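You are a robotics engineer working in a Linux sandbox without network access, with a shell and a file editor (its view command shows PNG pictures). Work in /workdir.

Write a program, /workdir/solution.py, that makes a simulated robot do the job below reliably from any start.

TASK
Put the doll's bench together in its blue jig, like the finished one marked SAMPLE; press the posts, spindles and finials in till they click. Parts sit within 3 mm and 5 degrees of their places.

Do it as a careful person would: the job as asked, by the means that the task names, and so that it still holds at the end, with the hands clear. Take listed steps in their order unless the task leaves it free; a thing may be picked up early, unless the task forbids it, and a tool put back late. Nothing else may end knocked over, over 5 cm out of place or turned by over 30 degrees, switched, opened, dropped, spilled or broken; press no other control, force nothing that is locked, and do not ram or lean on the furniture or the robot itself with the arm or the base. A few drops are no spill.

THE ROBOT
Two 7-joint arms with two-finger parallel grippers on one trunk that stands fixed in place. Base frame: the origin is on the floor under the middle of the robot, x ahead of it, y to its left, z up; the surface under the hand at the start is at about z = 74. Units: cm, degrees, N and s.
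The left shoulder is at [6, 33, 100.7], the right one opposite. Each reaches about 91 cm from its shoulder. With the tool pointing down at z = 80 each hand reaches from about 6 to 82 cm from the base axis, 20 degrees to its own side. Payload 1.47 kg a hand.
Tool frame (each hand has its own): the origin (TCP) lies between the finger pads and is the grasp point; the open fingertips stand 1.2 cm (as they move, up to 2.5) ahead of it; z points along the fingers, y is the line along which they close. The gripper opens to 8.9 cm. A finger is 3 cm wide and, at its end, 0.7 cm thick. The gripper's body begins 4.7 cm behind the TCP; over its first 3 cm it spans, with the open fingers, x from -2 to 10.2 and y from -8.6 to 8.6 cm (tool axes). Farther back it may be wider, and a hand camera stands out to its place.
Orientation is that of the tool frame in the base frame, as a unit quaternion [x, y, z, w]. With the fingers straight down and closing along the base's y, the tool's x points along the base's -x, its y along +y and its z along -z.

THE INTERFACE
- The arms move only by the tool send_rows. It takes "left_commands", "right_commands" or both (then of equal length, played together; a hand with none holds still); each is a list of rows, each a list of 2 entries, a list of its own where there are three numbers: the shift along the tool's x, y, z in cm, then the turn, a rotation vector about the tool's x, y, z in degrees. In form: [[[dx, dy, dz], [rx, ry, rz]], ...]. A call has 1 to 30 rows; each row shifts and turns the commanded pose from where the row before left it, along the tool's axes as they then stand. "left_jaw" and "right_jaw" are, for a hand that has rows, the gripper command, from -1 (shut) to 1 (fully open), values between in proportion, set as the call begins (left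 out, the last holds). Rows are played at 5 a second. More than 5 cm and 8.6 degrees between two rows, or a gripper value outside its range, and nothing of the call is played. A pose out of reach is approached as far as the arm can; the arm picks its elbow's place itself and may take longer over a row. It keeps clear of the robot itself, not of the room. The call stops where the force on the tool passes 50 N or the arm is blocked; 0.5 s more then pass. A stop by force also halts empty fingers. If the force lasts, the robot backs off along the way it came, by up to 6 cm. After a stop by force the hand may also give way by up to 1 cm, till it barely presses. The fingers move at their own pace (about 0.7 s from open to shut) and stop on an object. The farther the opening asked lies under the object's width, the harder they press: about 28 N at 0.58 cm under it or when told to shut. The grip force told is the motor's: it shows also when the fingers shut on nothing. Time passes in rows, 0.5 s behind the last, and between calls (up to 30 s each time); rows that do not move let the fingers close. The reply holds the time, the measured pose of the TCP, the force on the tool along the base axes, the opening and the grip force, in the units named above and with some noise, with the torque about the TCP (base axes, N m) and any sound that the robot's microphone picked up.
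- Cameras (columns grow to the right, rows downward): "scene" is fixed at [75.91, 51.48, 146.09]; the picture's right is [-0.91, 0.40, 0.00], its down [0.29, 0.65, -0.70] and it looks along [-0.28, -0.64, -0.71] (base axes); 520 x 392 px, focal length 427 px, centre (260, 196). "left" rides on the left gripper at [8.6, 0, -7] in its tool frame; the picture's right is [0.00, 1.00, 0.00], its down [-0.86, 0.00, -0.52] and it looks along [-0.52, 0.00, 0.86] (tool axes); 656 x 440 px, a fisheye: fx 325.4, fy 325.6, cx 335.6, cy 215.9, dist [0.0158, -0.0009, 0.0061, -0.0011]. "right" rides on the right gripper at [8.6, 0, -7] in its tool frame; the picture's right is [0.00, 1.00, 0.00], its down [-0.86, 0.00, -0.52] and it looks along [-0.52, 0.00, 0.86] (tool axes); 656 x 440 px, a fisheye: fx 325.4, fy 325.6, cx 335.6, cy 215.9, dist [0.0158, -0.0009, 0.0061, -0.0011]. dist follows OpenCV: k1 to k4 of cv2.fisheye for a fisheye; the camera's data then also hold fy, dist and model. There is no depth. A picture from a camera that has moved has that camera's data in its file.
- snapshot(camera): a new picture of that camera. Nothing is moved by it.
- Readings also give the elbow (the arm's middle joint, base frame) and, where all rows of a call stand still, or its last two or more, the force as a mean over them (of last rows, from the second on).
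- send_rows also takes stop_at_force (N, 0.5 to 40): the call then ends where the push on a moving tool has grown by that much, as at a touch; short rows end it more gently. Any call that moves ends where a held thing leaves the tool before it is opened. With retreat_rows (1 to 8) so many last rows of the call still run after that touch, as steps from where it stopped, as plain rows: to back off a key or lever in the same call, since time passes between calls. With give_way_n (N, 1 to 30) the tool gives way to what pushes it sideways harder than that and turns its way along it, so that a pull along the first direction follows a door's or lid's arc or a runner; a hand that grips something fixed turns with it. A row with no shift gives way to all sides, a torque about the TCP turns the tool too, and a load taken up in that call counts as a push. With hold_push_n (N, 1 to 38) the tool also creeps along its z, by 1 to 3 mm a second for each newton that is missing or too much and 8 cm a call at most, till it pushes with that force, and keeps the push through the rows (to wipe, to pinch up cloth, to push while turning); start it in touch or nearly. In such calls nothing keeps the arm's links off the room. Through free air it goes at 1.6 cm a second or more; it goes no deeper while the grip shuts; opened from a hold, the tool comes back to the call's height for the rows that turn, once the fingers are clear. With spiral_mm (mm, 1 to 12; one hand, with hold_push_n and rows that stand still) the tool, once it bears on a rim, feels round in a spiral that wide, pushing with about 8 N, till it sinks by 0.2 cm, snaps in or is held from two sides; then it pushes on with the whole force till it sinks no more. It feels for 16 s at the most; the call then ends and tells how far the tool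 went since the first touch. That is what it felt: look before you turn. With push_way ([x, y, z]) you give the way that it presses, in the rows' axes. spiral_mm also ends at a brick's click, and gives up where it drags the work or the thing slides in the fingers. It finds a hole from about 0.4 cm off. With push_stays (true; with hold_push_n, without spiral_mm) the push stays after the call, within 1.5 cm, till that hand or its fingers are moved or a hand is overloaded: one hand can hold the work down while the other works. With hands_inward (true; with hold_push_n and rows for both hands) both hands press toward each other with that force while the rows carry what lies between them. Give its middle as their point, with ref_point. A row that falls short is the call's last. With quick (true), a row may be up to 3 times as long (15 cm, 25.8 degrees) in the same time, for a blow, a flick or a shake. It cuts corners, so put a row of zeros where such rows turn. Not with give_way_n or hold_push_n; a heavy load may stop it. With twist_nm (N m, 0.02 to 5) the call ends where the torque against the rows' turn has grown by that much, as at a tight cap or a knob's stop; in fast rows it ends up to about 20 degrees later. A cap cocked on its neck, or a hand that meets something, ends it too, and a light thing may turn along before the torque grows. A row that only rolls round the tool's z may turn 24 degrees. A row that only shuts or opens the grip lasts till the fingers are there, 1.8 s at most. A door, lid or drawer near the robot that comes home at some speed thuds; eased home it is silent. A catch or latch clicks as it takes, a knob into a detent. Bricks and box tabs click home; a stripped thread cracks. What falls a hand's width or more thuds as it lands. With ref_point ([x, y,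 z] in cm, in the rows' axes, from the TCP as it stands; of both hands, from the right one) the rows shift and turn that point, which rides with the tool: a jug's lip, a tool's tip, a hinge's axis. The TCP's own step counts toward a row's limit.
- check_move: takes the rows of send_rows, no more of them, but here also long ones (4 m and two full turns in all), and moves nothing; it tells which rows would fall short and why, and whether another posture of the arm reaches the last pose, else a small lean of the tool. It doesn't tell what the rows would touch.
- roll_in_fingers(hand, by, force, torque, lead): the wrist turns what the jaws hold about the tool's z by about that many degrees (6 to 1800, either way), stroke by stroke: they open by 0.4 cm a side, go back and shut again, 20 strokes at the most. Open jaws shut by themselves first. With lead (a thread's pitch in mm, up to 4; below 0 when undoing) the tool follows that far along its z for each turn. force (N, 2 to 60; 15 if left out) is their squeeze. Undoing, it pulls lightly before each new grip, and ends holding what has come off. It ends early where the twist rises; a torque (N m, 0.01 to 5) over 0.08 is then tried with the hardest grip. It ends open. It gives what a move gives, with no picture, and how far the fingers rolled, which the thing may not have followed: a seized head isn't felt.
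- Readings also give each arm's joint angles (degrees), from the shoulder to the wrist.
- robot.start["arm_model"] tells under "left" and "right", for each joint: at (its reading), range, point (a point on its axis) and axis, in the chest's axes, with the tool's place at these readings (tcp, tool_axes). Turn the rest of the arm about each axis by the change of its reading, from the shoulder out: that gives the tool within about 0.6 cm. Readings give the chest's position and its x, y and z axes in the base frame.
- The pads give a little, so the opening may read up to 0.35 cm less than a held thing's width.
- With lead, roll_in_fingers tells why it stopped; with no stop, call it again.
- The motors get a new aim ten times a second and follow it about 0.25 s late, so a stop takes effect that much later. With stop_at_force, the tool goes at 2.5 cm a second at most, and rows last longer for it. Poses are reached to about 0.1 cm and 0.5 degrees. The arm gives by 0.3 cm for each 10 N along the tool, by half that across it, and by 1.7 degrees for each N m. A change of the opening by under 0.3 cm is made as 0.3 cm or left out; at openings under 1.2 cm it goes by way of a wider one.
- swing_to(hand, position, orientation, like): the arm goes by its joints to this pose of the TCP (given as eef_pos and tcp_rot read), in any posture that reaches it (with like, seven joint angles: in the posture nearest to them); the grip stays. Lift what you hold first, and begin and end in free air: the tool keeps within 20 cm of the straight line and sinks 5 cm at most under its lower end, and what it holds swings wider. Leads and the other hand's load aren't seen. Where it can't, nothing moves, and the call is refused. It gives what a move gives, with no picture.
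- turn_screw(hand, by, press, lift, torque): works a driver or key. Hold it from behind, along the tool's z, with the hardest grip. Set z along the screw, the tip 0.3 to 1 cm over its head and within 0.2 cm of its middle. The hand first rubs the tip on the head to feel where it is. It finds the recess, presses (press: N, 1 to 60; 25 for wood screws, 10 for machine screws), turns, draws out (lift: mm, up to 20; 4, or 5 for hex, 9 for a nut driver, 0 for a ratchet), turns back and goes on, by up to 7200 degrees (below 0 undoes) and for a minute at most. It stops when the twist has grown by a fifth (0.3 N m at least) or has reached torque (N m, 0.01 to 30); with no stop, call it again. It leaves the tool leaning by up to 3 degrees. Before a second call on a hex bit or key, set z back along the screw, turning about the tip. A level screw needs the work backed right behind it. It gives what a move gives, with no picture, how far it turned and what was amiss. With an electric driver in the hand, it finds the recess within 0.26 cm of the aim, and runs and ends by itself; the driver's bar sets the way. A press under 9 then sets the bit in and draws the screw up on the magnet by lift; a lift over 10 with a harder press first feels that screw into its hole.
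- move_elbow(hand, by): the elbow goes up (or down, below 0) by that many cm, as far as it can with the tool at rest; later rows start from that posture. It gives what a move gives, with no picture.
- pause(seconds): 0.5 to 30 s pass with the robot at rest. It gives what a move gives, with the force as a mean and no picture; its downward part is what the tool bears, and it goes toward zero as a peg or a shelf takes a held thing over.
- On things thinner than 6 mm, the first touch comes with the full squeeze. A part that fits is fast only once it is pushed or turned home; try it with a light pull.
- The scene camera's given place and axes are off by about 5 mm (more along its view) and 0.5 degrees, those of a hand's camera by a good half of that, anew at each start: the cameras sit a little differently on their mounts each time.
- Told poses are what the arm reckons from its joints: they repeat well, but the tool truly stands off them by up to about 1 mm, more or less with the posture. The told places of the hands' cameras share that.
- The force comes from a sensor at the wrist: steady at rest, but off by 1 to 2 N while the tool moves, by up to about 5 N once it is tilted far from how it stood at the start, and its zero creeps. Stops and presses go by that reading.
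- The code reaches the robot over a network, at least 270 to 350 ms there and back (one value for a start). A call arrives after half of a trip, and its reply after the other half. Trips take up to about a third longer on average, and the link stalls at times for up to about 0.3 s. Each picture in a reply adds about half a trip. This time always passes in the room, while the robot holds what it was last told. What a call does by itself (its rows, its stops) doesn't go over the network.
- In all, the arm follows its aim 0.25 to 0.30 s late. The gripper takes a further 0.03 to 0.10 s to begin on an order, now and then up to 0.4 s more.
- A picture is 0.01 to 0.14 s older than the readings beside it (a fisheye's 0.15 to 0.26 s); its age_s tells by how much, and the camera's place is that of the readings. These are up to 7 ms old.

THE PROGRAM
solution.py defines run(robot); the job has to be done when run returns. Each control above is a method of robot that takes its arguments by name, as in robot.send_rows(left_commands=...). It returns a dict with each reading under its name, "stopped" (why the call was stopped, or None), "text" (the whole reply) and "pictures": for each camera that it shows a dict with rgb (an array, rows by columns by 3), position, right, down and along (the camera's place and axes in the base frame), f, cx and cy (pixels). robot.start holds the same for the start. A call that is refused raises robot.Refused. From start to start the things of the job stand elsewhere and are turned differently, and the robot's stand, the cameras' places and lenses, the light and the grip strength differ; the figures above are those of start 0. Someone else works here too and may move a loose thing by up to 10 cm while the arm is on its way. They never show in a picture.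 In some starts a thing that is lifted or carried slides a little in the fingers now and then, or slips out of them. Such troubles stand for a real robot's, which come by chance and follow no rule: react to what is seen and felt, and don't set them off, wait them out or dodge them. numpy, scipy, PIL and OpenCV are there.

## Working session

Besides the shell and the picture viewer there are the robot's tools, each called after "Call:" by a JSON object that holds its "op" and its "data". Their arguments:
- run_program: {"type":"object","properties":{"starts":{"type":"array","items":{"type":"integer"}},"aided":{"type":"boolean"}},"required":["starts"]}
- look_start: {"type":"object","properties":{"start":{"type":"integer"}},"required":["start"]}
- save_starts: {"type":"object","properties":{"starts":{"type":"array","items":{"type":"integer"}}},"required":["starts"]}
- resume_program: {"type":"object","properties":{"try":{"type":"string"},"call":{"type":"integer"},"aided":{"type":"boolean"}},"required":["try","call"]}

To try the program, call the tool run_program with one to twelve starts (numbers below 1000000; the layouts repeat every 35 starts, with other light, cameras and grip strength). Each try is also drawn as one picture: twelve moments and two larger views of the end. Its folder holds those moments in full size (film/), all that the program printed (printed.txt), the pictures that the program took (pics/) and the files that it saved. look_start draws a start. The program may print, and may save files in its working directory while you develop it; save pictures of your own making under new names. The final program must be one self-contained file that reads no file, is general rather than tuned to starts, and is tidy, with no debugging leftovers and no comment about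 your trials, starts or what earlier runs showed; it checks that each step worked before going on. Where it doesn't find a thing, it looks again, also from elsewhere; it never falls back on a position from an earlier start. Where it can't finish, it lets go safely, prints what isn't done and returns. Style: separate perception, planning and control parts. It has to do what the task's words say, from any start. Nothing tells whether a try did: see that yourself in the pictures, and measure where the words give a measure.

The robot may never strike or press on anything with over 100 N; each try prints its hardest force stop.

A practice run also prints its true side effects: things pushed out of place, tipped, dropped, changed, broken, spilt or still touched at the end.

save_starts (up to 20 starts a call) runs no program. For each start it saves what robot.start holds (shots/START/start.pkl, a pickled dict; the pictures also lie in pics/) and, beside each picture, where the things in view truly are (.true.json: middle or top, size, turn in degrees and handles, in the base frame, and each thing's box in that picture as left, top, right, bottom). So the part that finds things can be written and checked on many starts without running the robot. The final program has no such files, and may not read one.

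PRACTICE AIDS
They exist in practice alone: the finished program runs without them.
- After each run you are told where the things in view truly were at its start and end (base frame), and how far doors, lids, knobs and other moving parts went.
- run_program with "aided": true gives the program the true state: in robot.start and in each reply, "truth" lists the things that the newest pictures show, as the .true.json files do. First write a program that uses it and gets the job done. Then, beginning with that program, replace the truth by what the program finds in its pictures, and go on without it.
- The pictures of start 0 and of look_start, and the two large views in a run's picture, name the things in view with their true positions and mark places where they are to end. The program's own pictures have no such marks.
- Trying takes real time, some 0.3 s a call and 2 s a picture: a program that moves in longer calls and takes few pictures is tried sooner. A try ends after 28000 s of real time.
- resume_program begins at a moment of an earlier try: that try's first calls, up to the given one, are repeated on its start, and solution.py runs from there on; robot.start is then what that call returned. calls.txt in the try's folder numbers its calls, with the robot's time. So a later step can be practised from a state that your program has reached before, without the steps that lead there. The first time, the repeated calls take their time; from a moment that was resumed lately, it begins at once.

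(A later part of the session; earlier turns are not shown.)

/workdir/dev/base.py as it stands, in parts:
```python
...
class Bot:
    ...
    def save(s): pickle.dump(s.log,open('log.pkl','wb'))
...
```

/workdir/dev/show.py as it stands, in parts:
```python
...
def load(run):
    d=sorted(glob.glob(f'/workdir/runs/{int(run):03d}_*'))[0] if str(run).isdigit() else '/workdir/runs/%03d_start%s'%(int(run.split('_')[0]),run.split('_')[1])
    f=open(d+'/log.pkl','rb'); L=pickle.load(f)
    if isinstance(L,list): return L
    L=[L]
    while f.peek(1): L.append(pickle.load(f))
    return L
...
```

View /workdir/runs/049_start314/film.png

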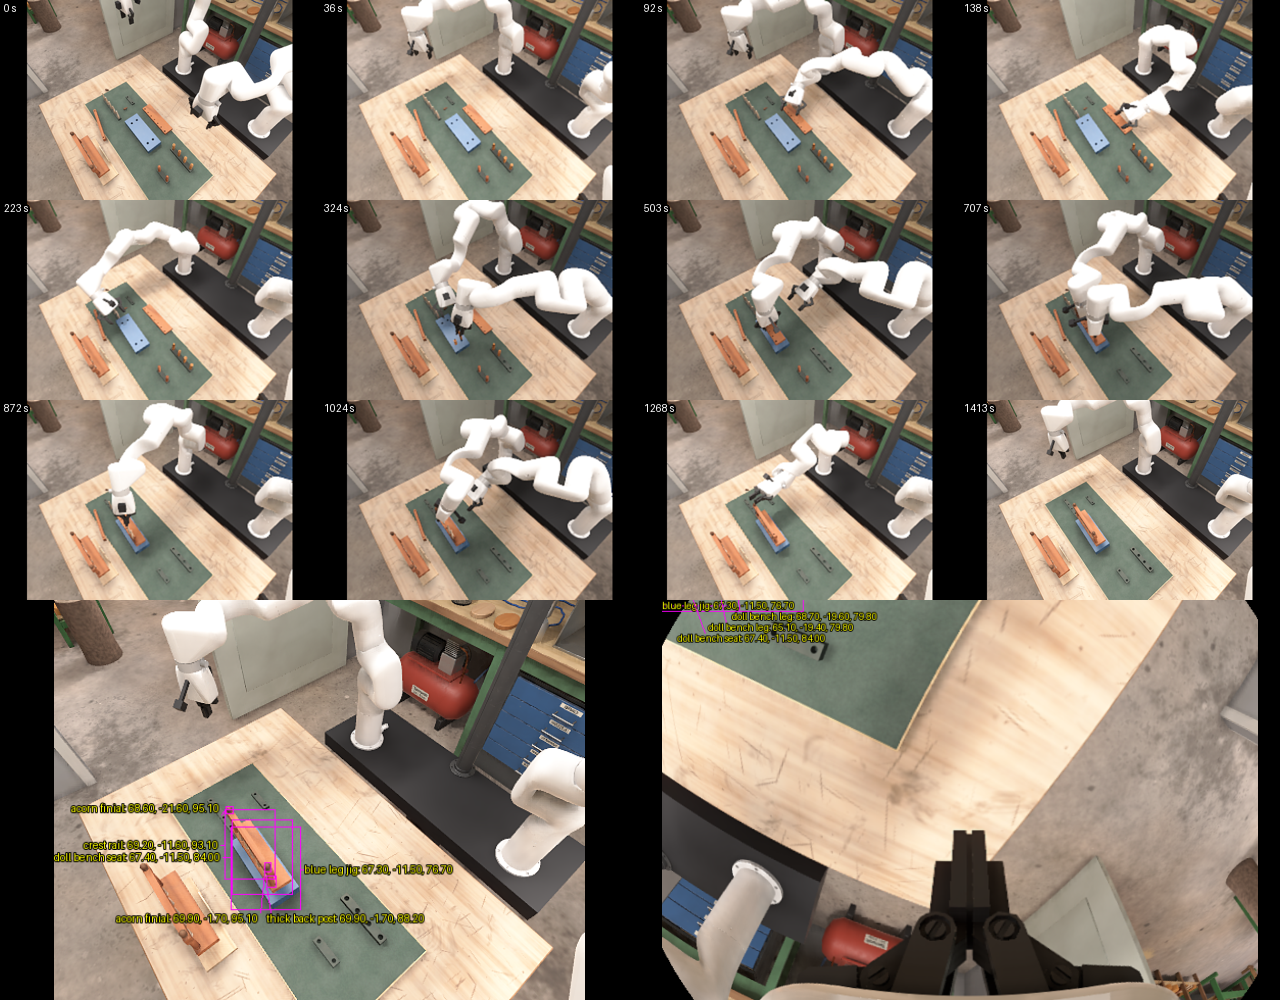

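```bash
cd /workdir; ls runs/049_start314 runs/049_start314/film; ls runs/049_start314/pics | tail -12; head -80 runs/049_start314/calls.txt
```

```text
runs/049_start314:
calls.txt
film
film.png
pics
printed.txt
solution.py

runs/049_start314/film:
00_0s.png
01_36s.png
02_92s.png
03_138s.png
04_223s.png
05_324s.png
06_503s.png
07_707s.png
08_872s.png
09_1024s.png
10_1268s.png
11_1413s.png
626_right.json
626_right.png
627_left.json
627_left.png
629_right.json
629_right.png
630_left.json
630_left.png
634_right.json
634_right.png
635_left.json
635_left.png
1 6.9 s send_rows
2 12.2 s send_rows
3 14.4 s send_rows
4 14.8 s snapshot
5 17.4 s send_rows
6 17.7 s snapshot
7 20.3 s send_rows
8 20.7 s snapshot
9 23.6 s send_rows
10 23.9 s snapshot
11 27.2 s send_rows
12 27.6 s snapshot
13 30.1 s send_rows
14 30.5 s snapshot
15 33.0 s send_rows
16 33.4 s snapshot
17 35.9 s send_rows
18 37.9 s swing_to
19 40.1 s send_rows
20 40.5 s snapshot
21 43.0 s send_rows
22 43.4 s snapshot
23 45.8 s send_rows
24 46.1 s snapshot
25 48.9 s send_rows
26 49.2 s snapshot
27 52.6 s send_rows
28 52.9 s snapshot
29 55.3 s send_rows
30 55.7 s snapshot
31 58.0 s send_rows
32 58.4 s snapshot
33 61.0 s send_rows
34 70.6 s send_rows
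35 70.9 s snapshot
36 76.2 s send_rows
37 76.6 s snapshot
38 83.9 s send_rows
39 86.4 s send_rows
40 86.8 s snapshot
41 91.9 s send_rows
42 92.3 s snapshot
43 99.4 s send_rows
44 101.1 s send_rows
45 101.5 s snapshot
46 106.2 s send_rows
47 110.2 s send_rows
48 110.6 s snapshot
49 115.8 s send_rows
50 116.1 s snapshot
51 123.4 s send_rows
52 125.9 s send_rows
53 126.3 s snapshot
54 130.6 s send_rows
55 131.0 s snapshot
56 138.2 s send_rows
57 139.3 s send_rows
58 139.7 s snapshot
59 144.2 s send_rows
60 146.6 s swing_to
61 148.9 s send_rows
62 149.3 s snapshot
63 151.9 s send_rows
64 152.2 s snapshot
65 154.6 s send_rows
66 155.1 s snapshot
67 158.1 s send_rows
68 158.4 s snapshot
69 161.1 s send_rows
70 161.5 s snapshot
71 163.9 s send_rows
72 164.2 s snapshot
73 166.8 s send_rows
74 167.1 s snapshot
75 169.2 s send_rows
76 172.7 s swing_to
77 175.1 s send_rows
78 175.4 s snapshot
79 177.8 s send_rows
80 178.2 s snapshot
```

```bash
cd /workdir && cat > dev/last.py <<'E'
import sys,glob,json,numpy as np
from PIL import Image, ImageDraw
rows=[]
for d in sys.argv[2:]:
    fs=sorted(glob.glob(d+'/pics/*.png'),key=lambda f:int(f.split('/')[-1].split('_')[0]))[-22:]
    def side(f):
        j=json.load(open(f[:-4]+'.json'))
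        a=j.get('along') or j.get('camera',{}).get('along')
        return abs(a[0]) if a else 0
    fs=sorted(fs,key=side)[-2:]
    ims=[Image.open(f).convert('RGB').resize((492,330)) for f in fs]
    for im,f in zip(ims,fs): ImageDraw.Draw(im).text((5,5),f,fill='yellow')
    rows.append(np.vstack([np.array(i) for i in ims]))
while len(rows)%3: rows.append(rows[0]*0)
Image.fromarray(np.vstack([np.hstack(rows[i:i+3]) for i in range(0,len(rows),3)])).save(sys.argv[1])
E
python3 dev/last.py view/last049.png runs/049_start31[2-7]
```

```text
(no output)
```

View /workdir/view/last049.png

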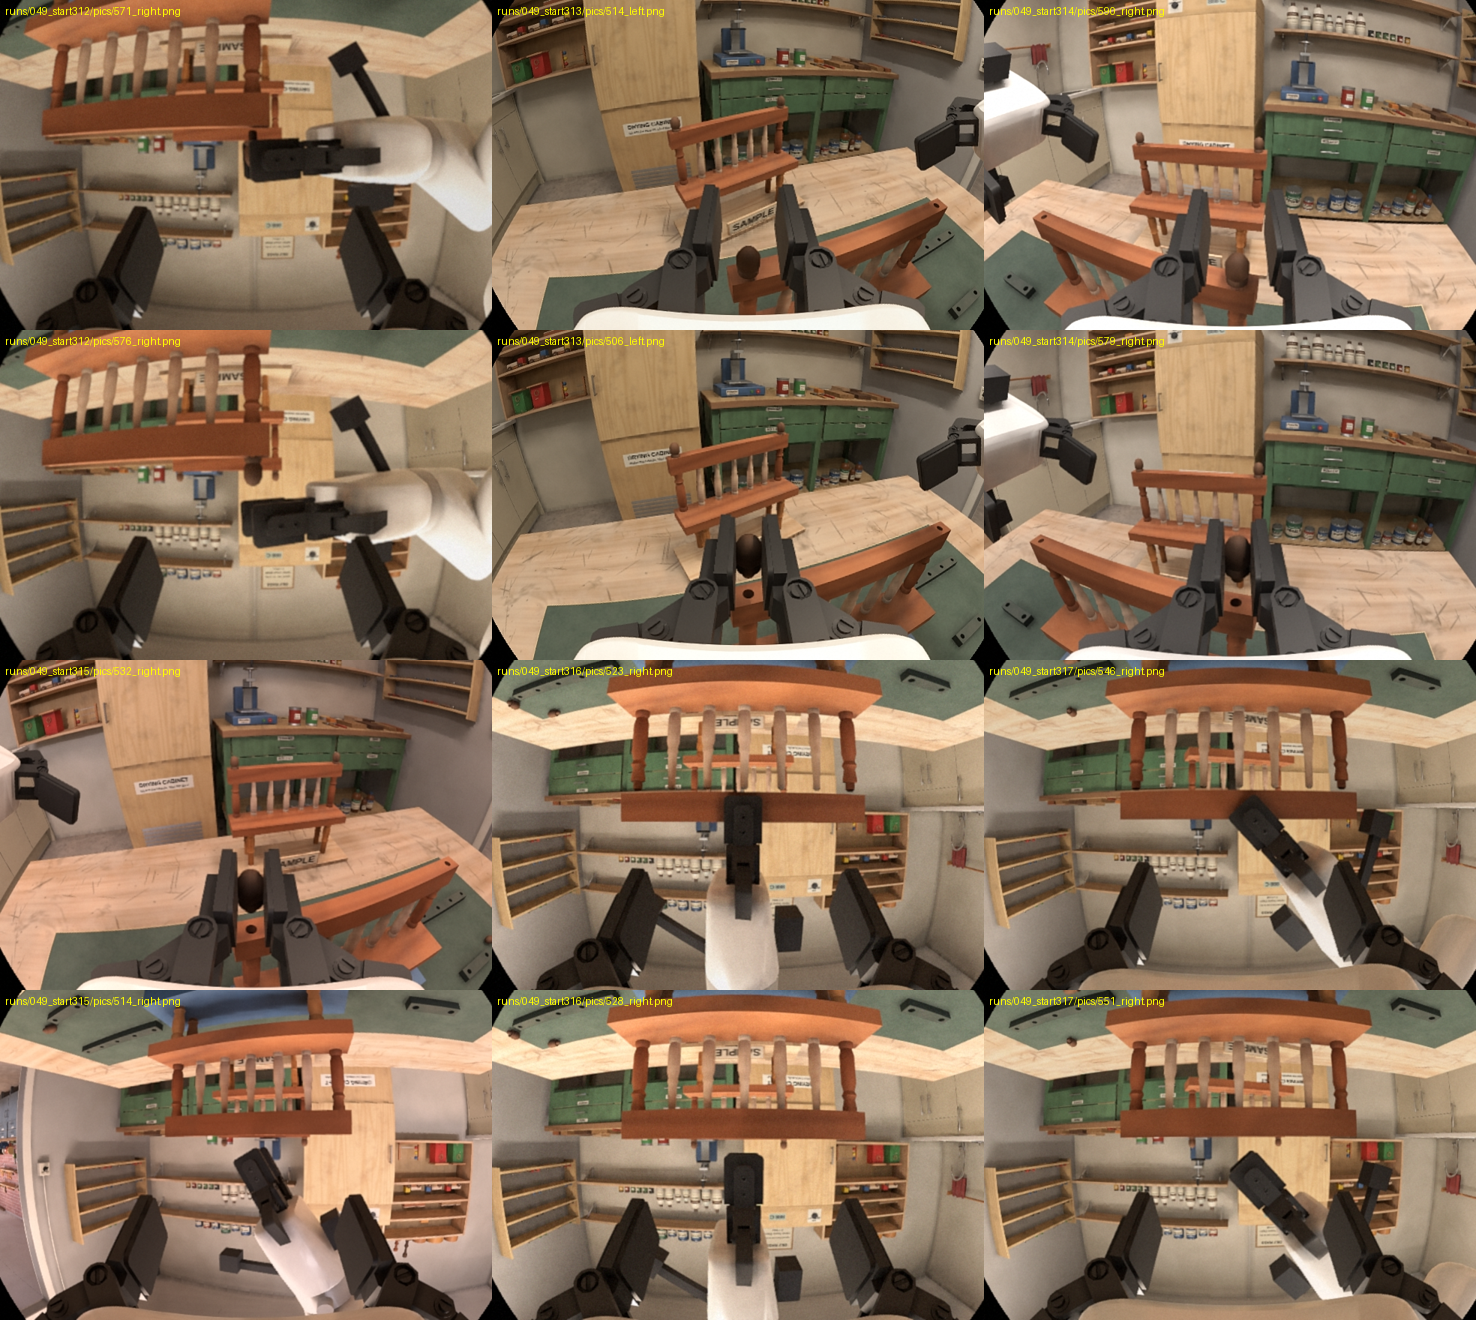

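```bash
cd /workdir && cat runs/049_start314/pics/635_left.json | head -c 600; echo; cat > dev/pick_views.py <<'E'
import sys,glob,json,numpy as np
from PIL import Image, ImageDraw
# usage: out dir:lo:hi ...  (fractions of the run) -> most level view in that span
ims=[]
for a in sys.argv[2:]:
    d,lo,hi=a.split(':')
    fs=sorted(glob.glob(d+'/pics/*.png'),key=lambda f:int(f.split('/')[-1].split('_')[0]))
    fs=[f for f in fs if 'scene' not in f]
    fs=fs[int(len(fs)*float(lo)):int(len(fs)*float(hi))]
    def side(f):
        j=json.load(open(f[:-4]+'.json'))
        a=j.get('along') or j.get('camera',{}).get('along')
        return round(abs(a[0]),2)
    f=sorted(fs,key=side)[-1]
    im=Image.open(f).convert('RGB').resize((492,330)); ImageDraw.Draw(im).text((5,5),f,fill='yellow'); ims.append(np.array(im))
while len(ims)%3: ims.append(ims[0]*0)
Image.fromarray(np.vstack([np.hstack(ims[i:i+3]) for i in range(0,len(ims),3)])).save(sys.argv[1])
E
python3 dev/pick_views.py view/pv.png runs/049_start314:0.78:0.87 runs/049_start312:0.36:0.5 runs/049_start313:0.36:0.5 runs/049_start315:0.36:0.5 runs/049_start316:0.36:0.5 runs/049_start317:0.42:0.56
```

```text
{"position": [70.03, 23.3, 96.81], "right": [1.0, -0.0032, -0.0004], "down": [0.0005, 0.0389, 0.9993], "along": [-0.0032, -0.9993, 0.0389], "f": 325.4, "cx": 335.6, "cy": 215.9, "fy": 325.6, "dist": [0.0158, -0.0009, 0.0061, -0.0011], "model": "fisheye", "age_s": 0.217}
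```

View /workdir/view/pv.png

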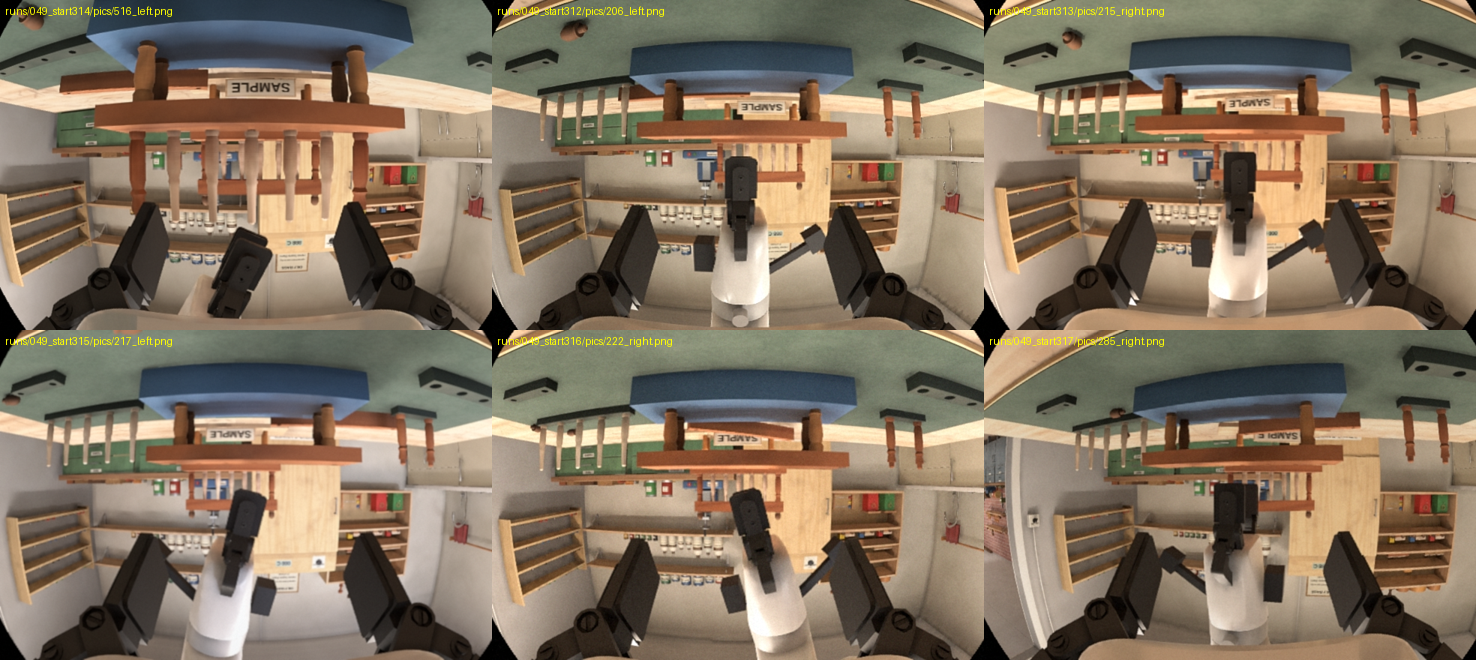

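Call:
{"op": "run_program", "data": {"starts": [318,319,320,321,322,323]}}

```text
start 318: the program ran to its end; ended at 1400 s after 571 calls; force stops 0; side effects: none; picture: runs/050_start318/film.png
truly, at the start (base frame, cm): blue leg jig middle [68.3, 0.8, 76.7], turned 104.0 degrees; doll bench leg middle [60.0, 29.2, 79.4], turned -90.0 degrees; doll bench leg middle [60.0, 24.8, 79.4], turned -90.0 degrees; doll bench leg middle [60.0, 20.4, 79.4], turned -90.0 degrees; doll bench leg middle [60.0, 16.0, 79.4], turned -90.0 degrees; doll bench seat middle [49.8, -14.2, 75.6], turned 49.0 degrees; crest rail middle [80.3, 31.0, 76.3], turned -177.0 degrees; pale back spindle middle [73.0, -20.5, 79.6], turned -90.0 degrees; pale back spindle middle [73.0, -24.9, 79.6], turned -90.0 degrees; pale back spindle middle [73.0, -29.3, 79.6], turned -90.0 degrees; pale back spindle middle [73.0, -33.7, 79.6], turned -90.0 degrees; pale back spindle middle [73.0, -38.1, 79.6], turned -90.0 degrees; thick back post middle [73.0, 26.0, 79.6], turned -90.0 degrees; thick back post middle [73.0, 20.0, 79.6], turned -90.0 degrees; acorn finial middle [77.7, -14.1, 75.7], turned -107.0 degrees; acorn finial middle [56.9, -28.5, 75.7], turned -56.0 degrees
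truly, at the end (base frame, cm): blue leg jig middle [68.3, 0.8, 76.7], turned 104.0 degrees; doll bench leg middle [68.2, 8.9, 79.8], turned 43.0 degrees; doll bench leg middle [71.9, -6.6, 79.8], turned -107.0 degrees; doll bench seat middle [68.3, 0.7, 84.0], turned -76.0 degrees; crest rail middle [70.2, 1.2, 93.1], turned 103.0 degrees; pale back spindle middle [71.7, -5.3, 88.2], turned 148.0 degrees; pale back spindle middle [71.0, -2.0, 88.2], turned -76.0 degrees; pale back spindle middle [70.2, 1.2, 88.2], turned 74.0 degrees; pale back spindle middle [69.4, 4.4, 88.2], turned -76.0 degrees; pale back spindle middle [68.7, 7.6, 88.2], turned 58.0 degrees; thick back post middle [67.9, 10.9, 88.2], turned -106.0 degrees; thick back post middle [72.5, -8.6, 88.2], turned -17.0 degrees; acorn finial middle [72.5, -8.6, 95.1], turned -154.0 degrees; acorn finial middle [67.9, 10.9, 95.1], turned 108.0 degrees
The bench is put together.

start 319: the program ran to its end; ended at 1321 s after 557 calls; force stops 0; side effects: none; picture: runs/050_start319/film.png
truly, at the start (base frame, cm): blue leg jig middle [62.5, -8.0, 76.7], turned -90.0 degrees; doll bench leg middle [55.0, 24.2, 79.4], turned -90.0 degrees; doll bench leg middle [55.0, 19.8, 79.4], turned -90.0 degrees; doll bench leg middle [55.0, 15.4, 79.4], turned -90.0 degrees; doll bench leg middle [55.0, 11.0, 79.4], turned -90.0 degrees; doll bench seat middle [74.5, 5.1, 75.8], turned -93.0 degrees; crest rail middle [75.3, -32.2, 76.3], turned -67.0 degrees; pale back spindle middle [68.0, -25.5, 79.6], turned -90.0 degrees; pale back spindle middle [68.0, -29.9, 79.6], turned -90.0 degrees; pale back spindle middle [68.0, -34.3, 79.6], turned -90.0 degrees; pale back spindle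 middle [68.0, -38.7, 79.6], turned -90.0 degrees; pale back spindle middle [68.0, -43.1, 79.6], turned -90.0 degrees; thick back post middle [68.0, 21.0, 79.6], turned -90.0 degrees; thick back post middle [68.0, 15.0, 79.6], turned -90.0 degrees; acorn finial middle [77.5, -11.3, 75.7], turned -53.0 degrees; acorn finial middle [51.6, -13.4, 75.7], turned 34.0 degrees
truly, at the end (base frame, cm): blue leg jig middle [62.5, -8.0, 76.7], turned -90.0 degrees; doll bench leg middle [60.7, 0.0, 79.8], turned 119.0 degrees; doll bench leg middle [64.3, 0.0, 79.8], turned 31.0 degrees; doll bench leg middle [60.7, -16.1, 79.8], turned -75.0 degrees; doll bench leg middle [64.3, -16.0, 79.8], turned -75.0 degrees; doll bench seat middle [62.5, -8.1, 84.0], turned -90.0 degrees; crest rail middle [64.4, -8.1, 93.1], turned 90.0 degrees; pale back spindle middle [64.4, -1.5, 88.2], turned -135.0 degrees; pale back spindle middle [64.4, -11.4, 88.2], turned -90.0 degrees; pale back spindle middle [64.4, -14.7, 88.2], turned -90.0 degrees; pale back spindle middle [64.4, -4.8, 88.2], turned -60.0 degrees; pale back spindle middle [64.4, -8.1, 88.2], turned 135.0 degrees; thick back post middle [64.4, 1.9, 88.2], turned -90.0 degrees; thick back post middle [64.4, -18.1, 88.2], turned -30.0 degrees; acorn finial middle [64.4, -18.1, 95.1], turned -75.0 degrees; acorn finial middle [64.4, 1.9, 95.1], turned 104.0 degrees
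The bench is put together.

start 320: the program ran to its end; ended at 1298 s after 537 calls; force stops 0; side effects: none; picture: runs/050_start320/film.png
truly, at the start (base frame, cm): blue leg jig middle [63.7, 5.8, 76.7], turned -88.0 degrees; doll bench leg middle [55.0, 34.2, 79.4], turned -90.0 degrees; doll bench leg middle [55.0, 29.8, 79.4], turned -90.0 degrees; doll bench leg middle [55.0, 25.4, 79.4], turned -90.0 degrees; doll bench leg middle [55.0, 21.0, 79.4], turned -90.0 degrees; doll bench seat middle [48.7, 7.0, 75.8], turned 65.0 degrees; crest rail middle [78.9, 9.3, 76.3], turned -70.0 degrees; pale back spindle middle [68.0, -15.5, 79.6], turned -90.0 degrees; pale back spindle middle [68.0, -19.9, 79.6], turned -90.0 degrees; pale back spindle middle [68.0, -24.3, 79.6], turned -90.0 degrees; pale back spindle middle [68.0, -28.7, 79.6], turned -90.0 degrees; pale back spindle middle [68.0, -33.1, 79.6], turned -90.0 degrees; thick back post middle [68.0, 31.0, 79.6], turned -90.0 degrees; thick back post middle [68.0, 25.0, 79.6], turned -90.0 degrees; acorn finial middle [43.1, -13.2, 74.7], turned -175.0 degrees; acorn finial middle [50.2, -27.7, 75.7], turned 38.0 degrees
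truly, at the end (base frame, cm): blue leg jig middle [63.7, 5.8, 76.7], turned -88.0 degrees; doll bench leg middle [61.6, 13.7, 79.8], turned -43.0 degrees; doll bench leg middle [62.2, -2.2, 79.8], turned 122.0 degrees; doll bench seat middle [63.7, 5.8, 84.0], turned -88.0 degrees; crest rail middle [65.6, 5.9, 93.1], turned -88.0 degrees; pale back spindle middle [65.8, 2.6, 88.2], turned -133.0 degrees; pale back spindle middle [65.6, 5.9, 88.2], turned -133.0 degrees; pale back spindle middle [65.4, 12.5, 88.2], turned -133.0 degrees; pale back spindle middle [65.9, -0.7, 88.2], turned -103.0 degrees; pale back spindle middle [65.5, 9.2, 88.2], turned 62.0 degrees; thick back post middle [65.2, 15.9, 88.2], turned -103.0 degrees; thick back post middle [66.0, -4.1, 88.2], turned -164.0 degrees; acorn finial middle [65.3, 15.9, 95.1], turned 151.0 degrees; acorn finial middle [66.0, -4.1, 95.1], turned -74.0 degrees
The bench is put together.

start 321: the program ran to its end; ended at 1423 s after 607 calls; force stops 0; side effects: none; picture: runs/050_start321/film.png
truly, at the start (base frame, cm): blue leg jig middle [62.5, 2.0, 76.7], turned -90.0 degrees; doll bench leg middle [55.0, 34.2, 79.4], turned -90.0 degrees; doll bench leg middle [55.0, 29.8, 79.4], turned -90.0 degrees; doll bench leg middle [55.0, 25.4, 79.4], turned -90.0 degrees; doll bench leg middle [55.0, 21.0, 79.4], turned -90.0 degrees; doll bench seat middle [43.3, 23.8, 75.5], turned 130.0 degrees; crest rail middle [79.0, -28.2, 76.3], turned 90.0 degrees; pale back spindle middle [68.0, -15.5, 79.6], turned -90.0 degrees; pale back spindle middle [68.0, -19.9, 79.6], turned -90.0 degrees; pale back spindle middle [68.0, -24.3, 79.6], turned -90.0 degrees; pale back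 spindle middle [68.0, -28.7, 79.6], turned -90.0 degrees; pale back spindle middle [68.0, -33.1, 79.6], turned -90.0 degrees; thick back post middle [68.0, 31.0, 79.6], turned -90.0 degrees; thick back post middle [68.0, 25.0, 79.6], turned -90.0 degrees; acorn finial middle [51.3, -34.0, 75.7], turned 56.0 degrees; acorn finial middle [55.9, -31.2, 75.7], turned -177.0 degrees
truly, at the end (base frame, cm): blue leg jig middle [62.5, 2.0, 76.7], turned -90.0 degrees; doll bench leg middle [60.7, 10.0, 79.8], turned -60.0 degrees; doll bench leg middle [64.3, 10.0, 79.8], turned -14.0 degrees; doll bench leg middle [64.3, -6.0, 79.8], turned 165.0 degrees; doll bench seat middle [62.5, 2.0, 84.0], turned -90.0 degrees; crest rail middle [64.5, 2.0, 93.1], turned 90.0 degrees; pale back spindle middle [64.4, 2.0, 88.2], turned -105.0 degrees; pale back spindle middle [64.4, -1.3, 88.2], turned 106.0 degrees; pale back spindle middle [64.4, 8.6, 88.2], turned 59.0 degrees; pale back spindle middle [64.4, -4.6, 88.2], turned -61.0 degrees; pale back spindle middle [64.4, 5.3, 88.2], turned -120.0 degrees; thick back post middle [64.4, 12.0, 88.2], turned -120.0 degrees; thick back post middle [64.4, -8.0, 88.2], turned -164.0 degrees; acorn finial middle [64.5, -8.0, 95.1], turned 96.0 degrees; acorn finial middle [64.5, 12.0, 95.1], turned -176.0 degrees
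Setback: the finial is no longer where it was seen
The bench is put together.

start 322: the program ran to its end; ended at 1311 s after 541 calls; force stops 0; side effects: none; picture: runs/050_start322/film.png
truly, at the start (base frame, cm): blue leg jig middle [67.5, -8.0, 76.7], turned -90.0 degrees; doll bench leg middle [60.0, 24.2, 79.4], turned -90.0 degrees; doll bench leg middle [60.0, 19.8, 79.4], turned -90.0 degrees; doll bench leg middle [60.0, 15.4, 79.4], turned -90.0 degrees; doll bench leg middle [60.0, 11.0, 79.4], turned -90.0 degrees; doll bench seat middle [51.3, -16.4, 75.7], turned -44.0 degrees; crest rail middle [80.9, -17.2, 76.3], turned -112.0 degrees; pale back spindle middle [73.0, -25.5, 79.6], turned -90.0 degrees; pale back spindle middle [73.0, -29.9, 79.6], turned -90.0 degrees; pale back spindle middle [73.0, -34.3, 79.6], turned -90.0 degrees; pale back spindle middle [73.0, -38.7, 79.6], turned -90.0 degrees; pale back spindle middle [73.0, -43.1, 79.6], turned -90.0 degrees; thick back post middle [73.0, 21.0, 79.6], turned -90.0 degrees; thick back post middle [73.0, 15.0, 79.6], turned -90.0 degrees; acorn finial middle [67.0, -34.4, 75.7], turned 58.0 degrees; acorn finial middle [61.4, -47.5, 75.7], turned -19.0 degrees
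truly, at the end (base frame, cm): blue leg jig middle [67.5, -8.0, 76.7], turned -90.0 degrees; doll bench leg middle [65.6, -16.0, 79.8], turned -105.0 degrees; doll bench seat middle [67.5, -8.0, 84.0], turned -90.0 degrees; crest rail middle [69.4, -8.0, 93.1], turned -90.0 degrees; pale back spindle middle [69.4, -14.6, 88.2], turned 134.0 degrees; pale back spindle middle [69.4, -8.0, 88.2], turned -106.0 degrees; pale back spindle middle [69.4, -11.3, 88.2], turned -75.0 degrees; pale back spindle middle [69.4, -1.4, 88.2], turned 44.0 degrees; pale back spindle middle [69.4, -4.7, 88.2], turned -91.0 degrees; thick back post middle [69.4, 2.0, 88.2], turned -121.0 degrees; thick back post middle [69.3, -18.0, 88.2], turned -91.0 degrees; acorn finial middle [69.4, 2.0, 95.1], turned 165.0 degrees; acorn finial middle [69.3, -18.0, 95.1], turned 149.0 degrees
The bench is put together.

start 323: the program ran to its end; ended at 1374 s after 577 calls; force stops 0; side effects: none; picture: runs/050_start323/film.png
truly, at the start (base frame, cm): blue leg jig middle [62.5, 2.0, 76.7], turned -90.0 degrees; doll bench leg middle [55.0, 34.2, 79.4], turned -90.0 degrees; doll bench leg middle [55.0, 29.8, 79.4], turned -90.0 degrees; doll bench leg middle [55.0, 25.4, 79.4], turned -90.0 degrees; doll bench leg middle [55.0, 21.0, 79.4], turned -90.0 degrees; doll bench seat middle [45.4, 8.4, 75.6], turned -68.0 degrees; crest rail middle [79.4, 8.4, 76.3], turned -85.0 degrees; pale back spindle middle [68.0, -15.5, 79.6], turned -90.0 degrees; pale back spindle middle [68.0, -19.9, 79.6], turned -90.0 degrees; pale back spindle middle [68.0, -24.3, 79.6], turned -90.0 degrees; pale back spindle middle [68.0, -28.7, 79.6], turned -90.0 degrees;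 pale back spindle middle [68.0, -33.1, 79.6], turned -90.0 degrees; thick back post middle [68.0, 31.0, 79.6], turned -90.0 degrees; thick back post middle [68.0, 25.0, 79.6], turned -90.0 degrees; acorn finial middle [69.3, -1.0, 75.7], turned -29.0 degrees; acorn finial middle [57.7, -30.5, 75.7], turned 173.0 degrees
truly, at the end (base frame, cm): blue leg jig middle [62.5, 2.0, 76.7], turned -90.0 degrees; doll bench leg middle [64.3, 10.0, 79.8], turned -30.0 degrees; doll bench leg middle [64.3, -6.0, 79.8], turned -180.0 degrees; doll bench seat middle [62.5, 2.0, 84.0], turned -90.0 degrees; crest rail middle [64.4, 2.0, 93.1], turned 90.0 degrees; pale back spindle middle [64.4, -4.6, 88.2], turned 104.0 degrees; pale back spindle middle [64.4, -1.3, 88.2], turned 105.0 degrees; pale back spindle middle [64.4, 5.3, 88.2], turned 60.0 degrees; pale back spindle middle [64.4, 8.6, 88.2], turned -135.0 degrees; pale back spindle middle [64.4, 2.0, 88.2], turned -90.0 degrees; thick back post middle [64.4, 12.0, 88.2], turned -90.0 degrees; thick back post middle [64.4, -8.0, 88.2], turned -165.0 degrees; acorn finial middle [64.5, 12.0, 95.1], turned 139.0 degrees; acorn finial middle [64.4, -8.0, 95.1], turned -149.0 degrees
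The bench is put together.
```

```bash
cd /workdir && python3 dev/pick_views.py view/pv.png runs/050_start318:0.36:0.52 runs/050_start319:0.36:0.5 runs/050_start320:0.36:0.5 runs/050_start321:0.36:0.52 runs/050_start322:0.36:0.52 runs/050_start323:0.36:0.52; cmp solution.py runs/050_start323/solution.py && echo same; grep -n -i "open(\|pickle\|truth\|debug\|start [0-9]\|trial\|TODO" solution.py; grep -n "print(" solution.py; grep -n "^import\|^from" solution.py; sed -n 1,30p solution.py
```

```text
same
2569:                print(f"Setback: {setback}")
2580:                print(f"Setback: {setback}")
2583:        print("Not done: " + ", ".join(undone) if undone else "The bench is put together.")
6:from collections import Counter
7:from dataclasses import dataclass, field, replace
8:from functools import lru_cache
9:from itertools import product
10:from typing import NamedTuple
12:import cv2
13:import numpy as np
14:from scipy.linalg import block_diag
15:from scipy.ndimage import grey_dilation, label, maximum_filter1d
16:from scipy.optimize import linear_sum_assignment, linprog
17:from scipy.spatial.transform import Rotation
"""Assembles the doll's bench in its jig: legs, seat, posts, spindles, crest rail, finials.

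The file has five parts: geometry, perception, planning, control and the job itself.
Lengths are in cm, angles in degrees, and poses are 4 x 4 matrices in the base frame.
"""
from collections import Counter
from dataclasses import dataclass, field, replace
from functools import lru_cache
from itertools import product
from typing import NamedTuple

import cv2
import numpy as np
from scipy.linalg import block_diag
from scipy.ndimage import grey_dilation, label, maximum_filter1d
from scipy.optimize import linear_sum_assignment, linprog
from scipy.spatial.transform import Rotation

# ======================================================================================
# Geometry
# ======================================================================================

X, Y, Z = np.eye(3)


def norm(v):
    return np.sqrt(np.einsum("...i,...i", v, v))


def largest(v):
```

View /workdir/view/pv.png

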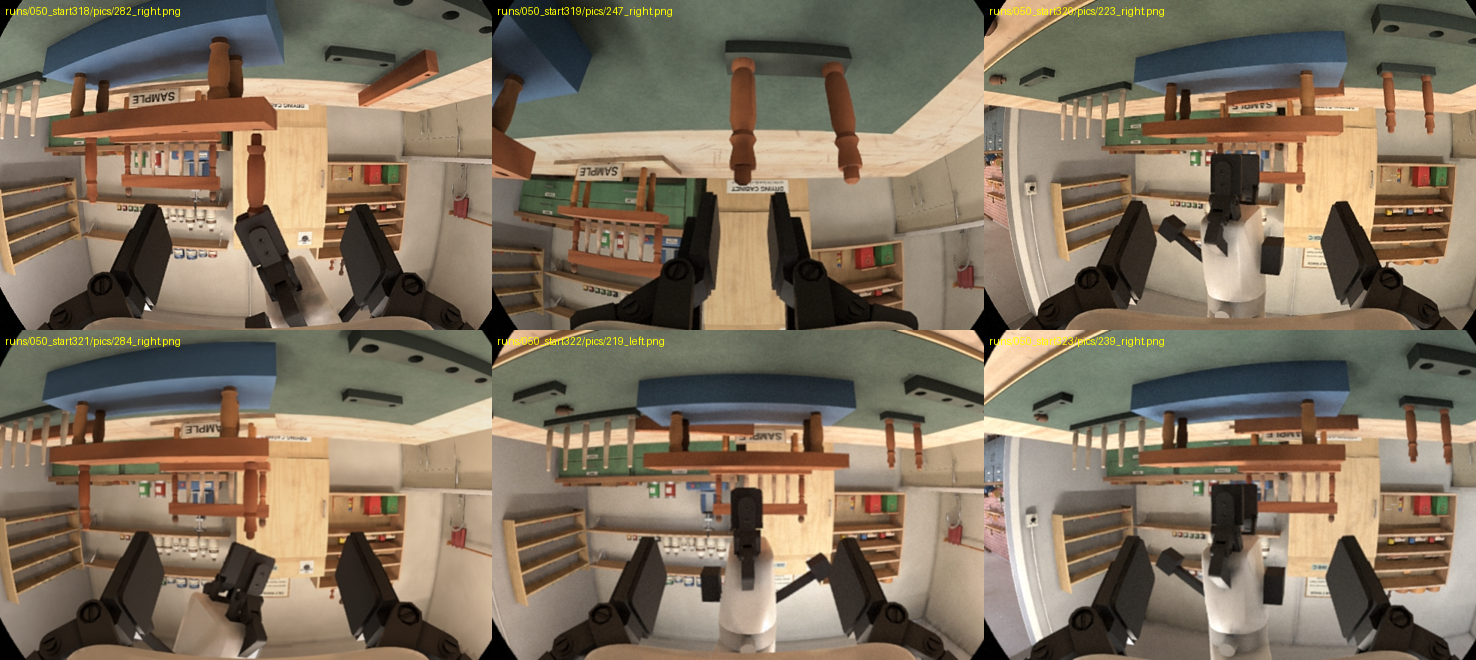

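View /workdir/runs/050_start322/film.png

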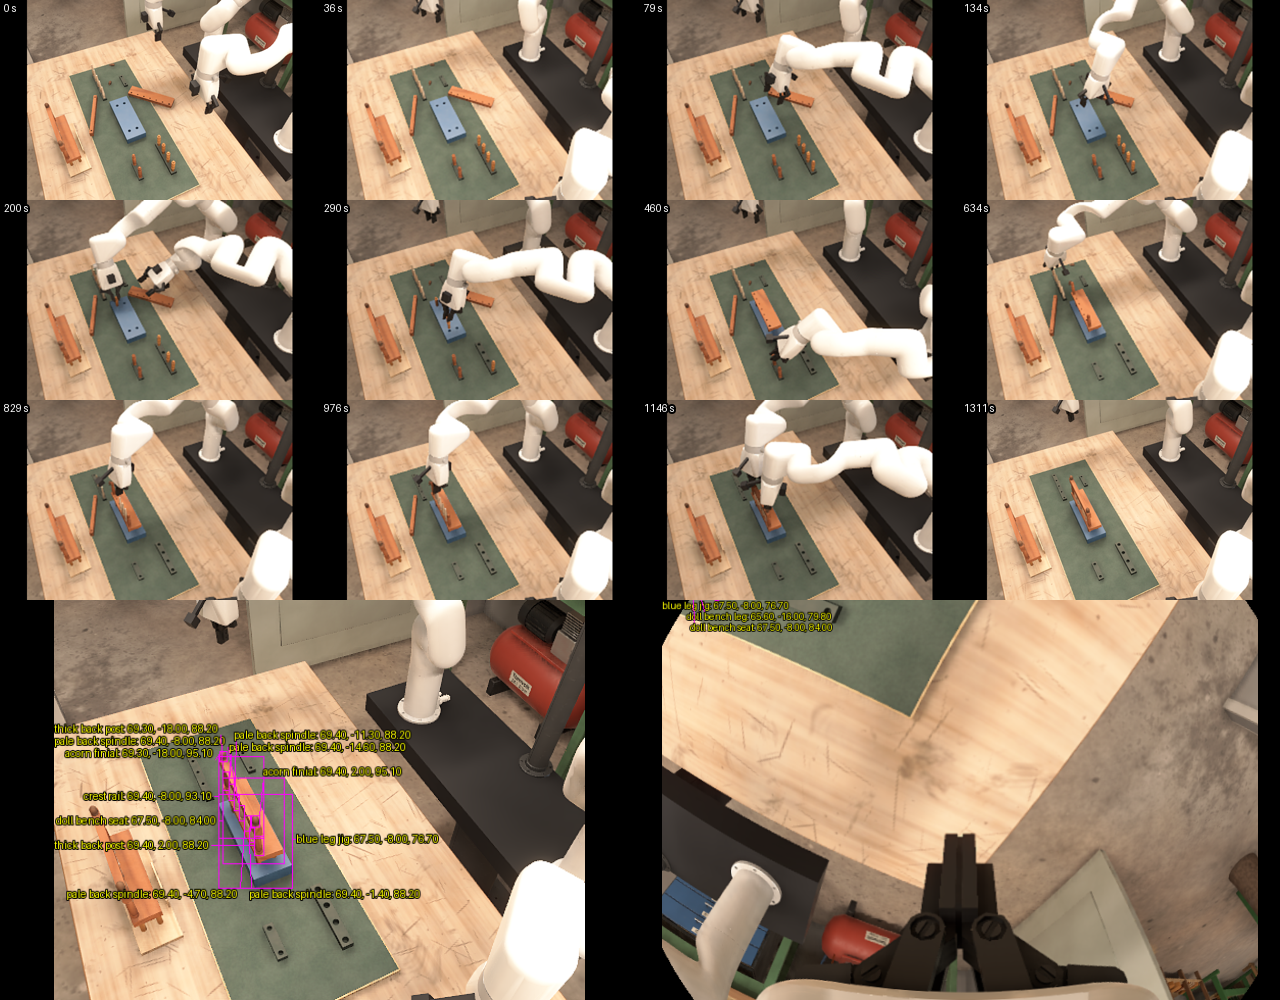

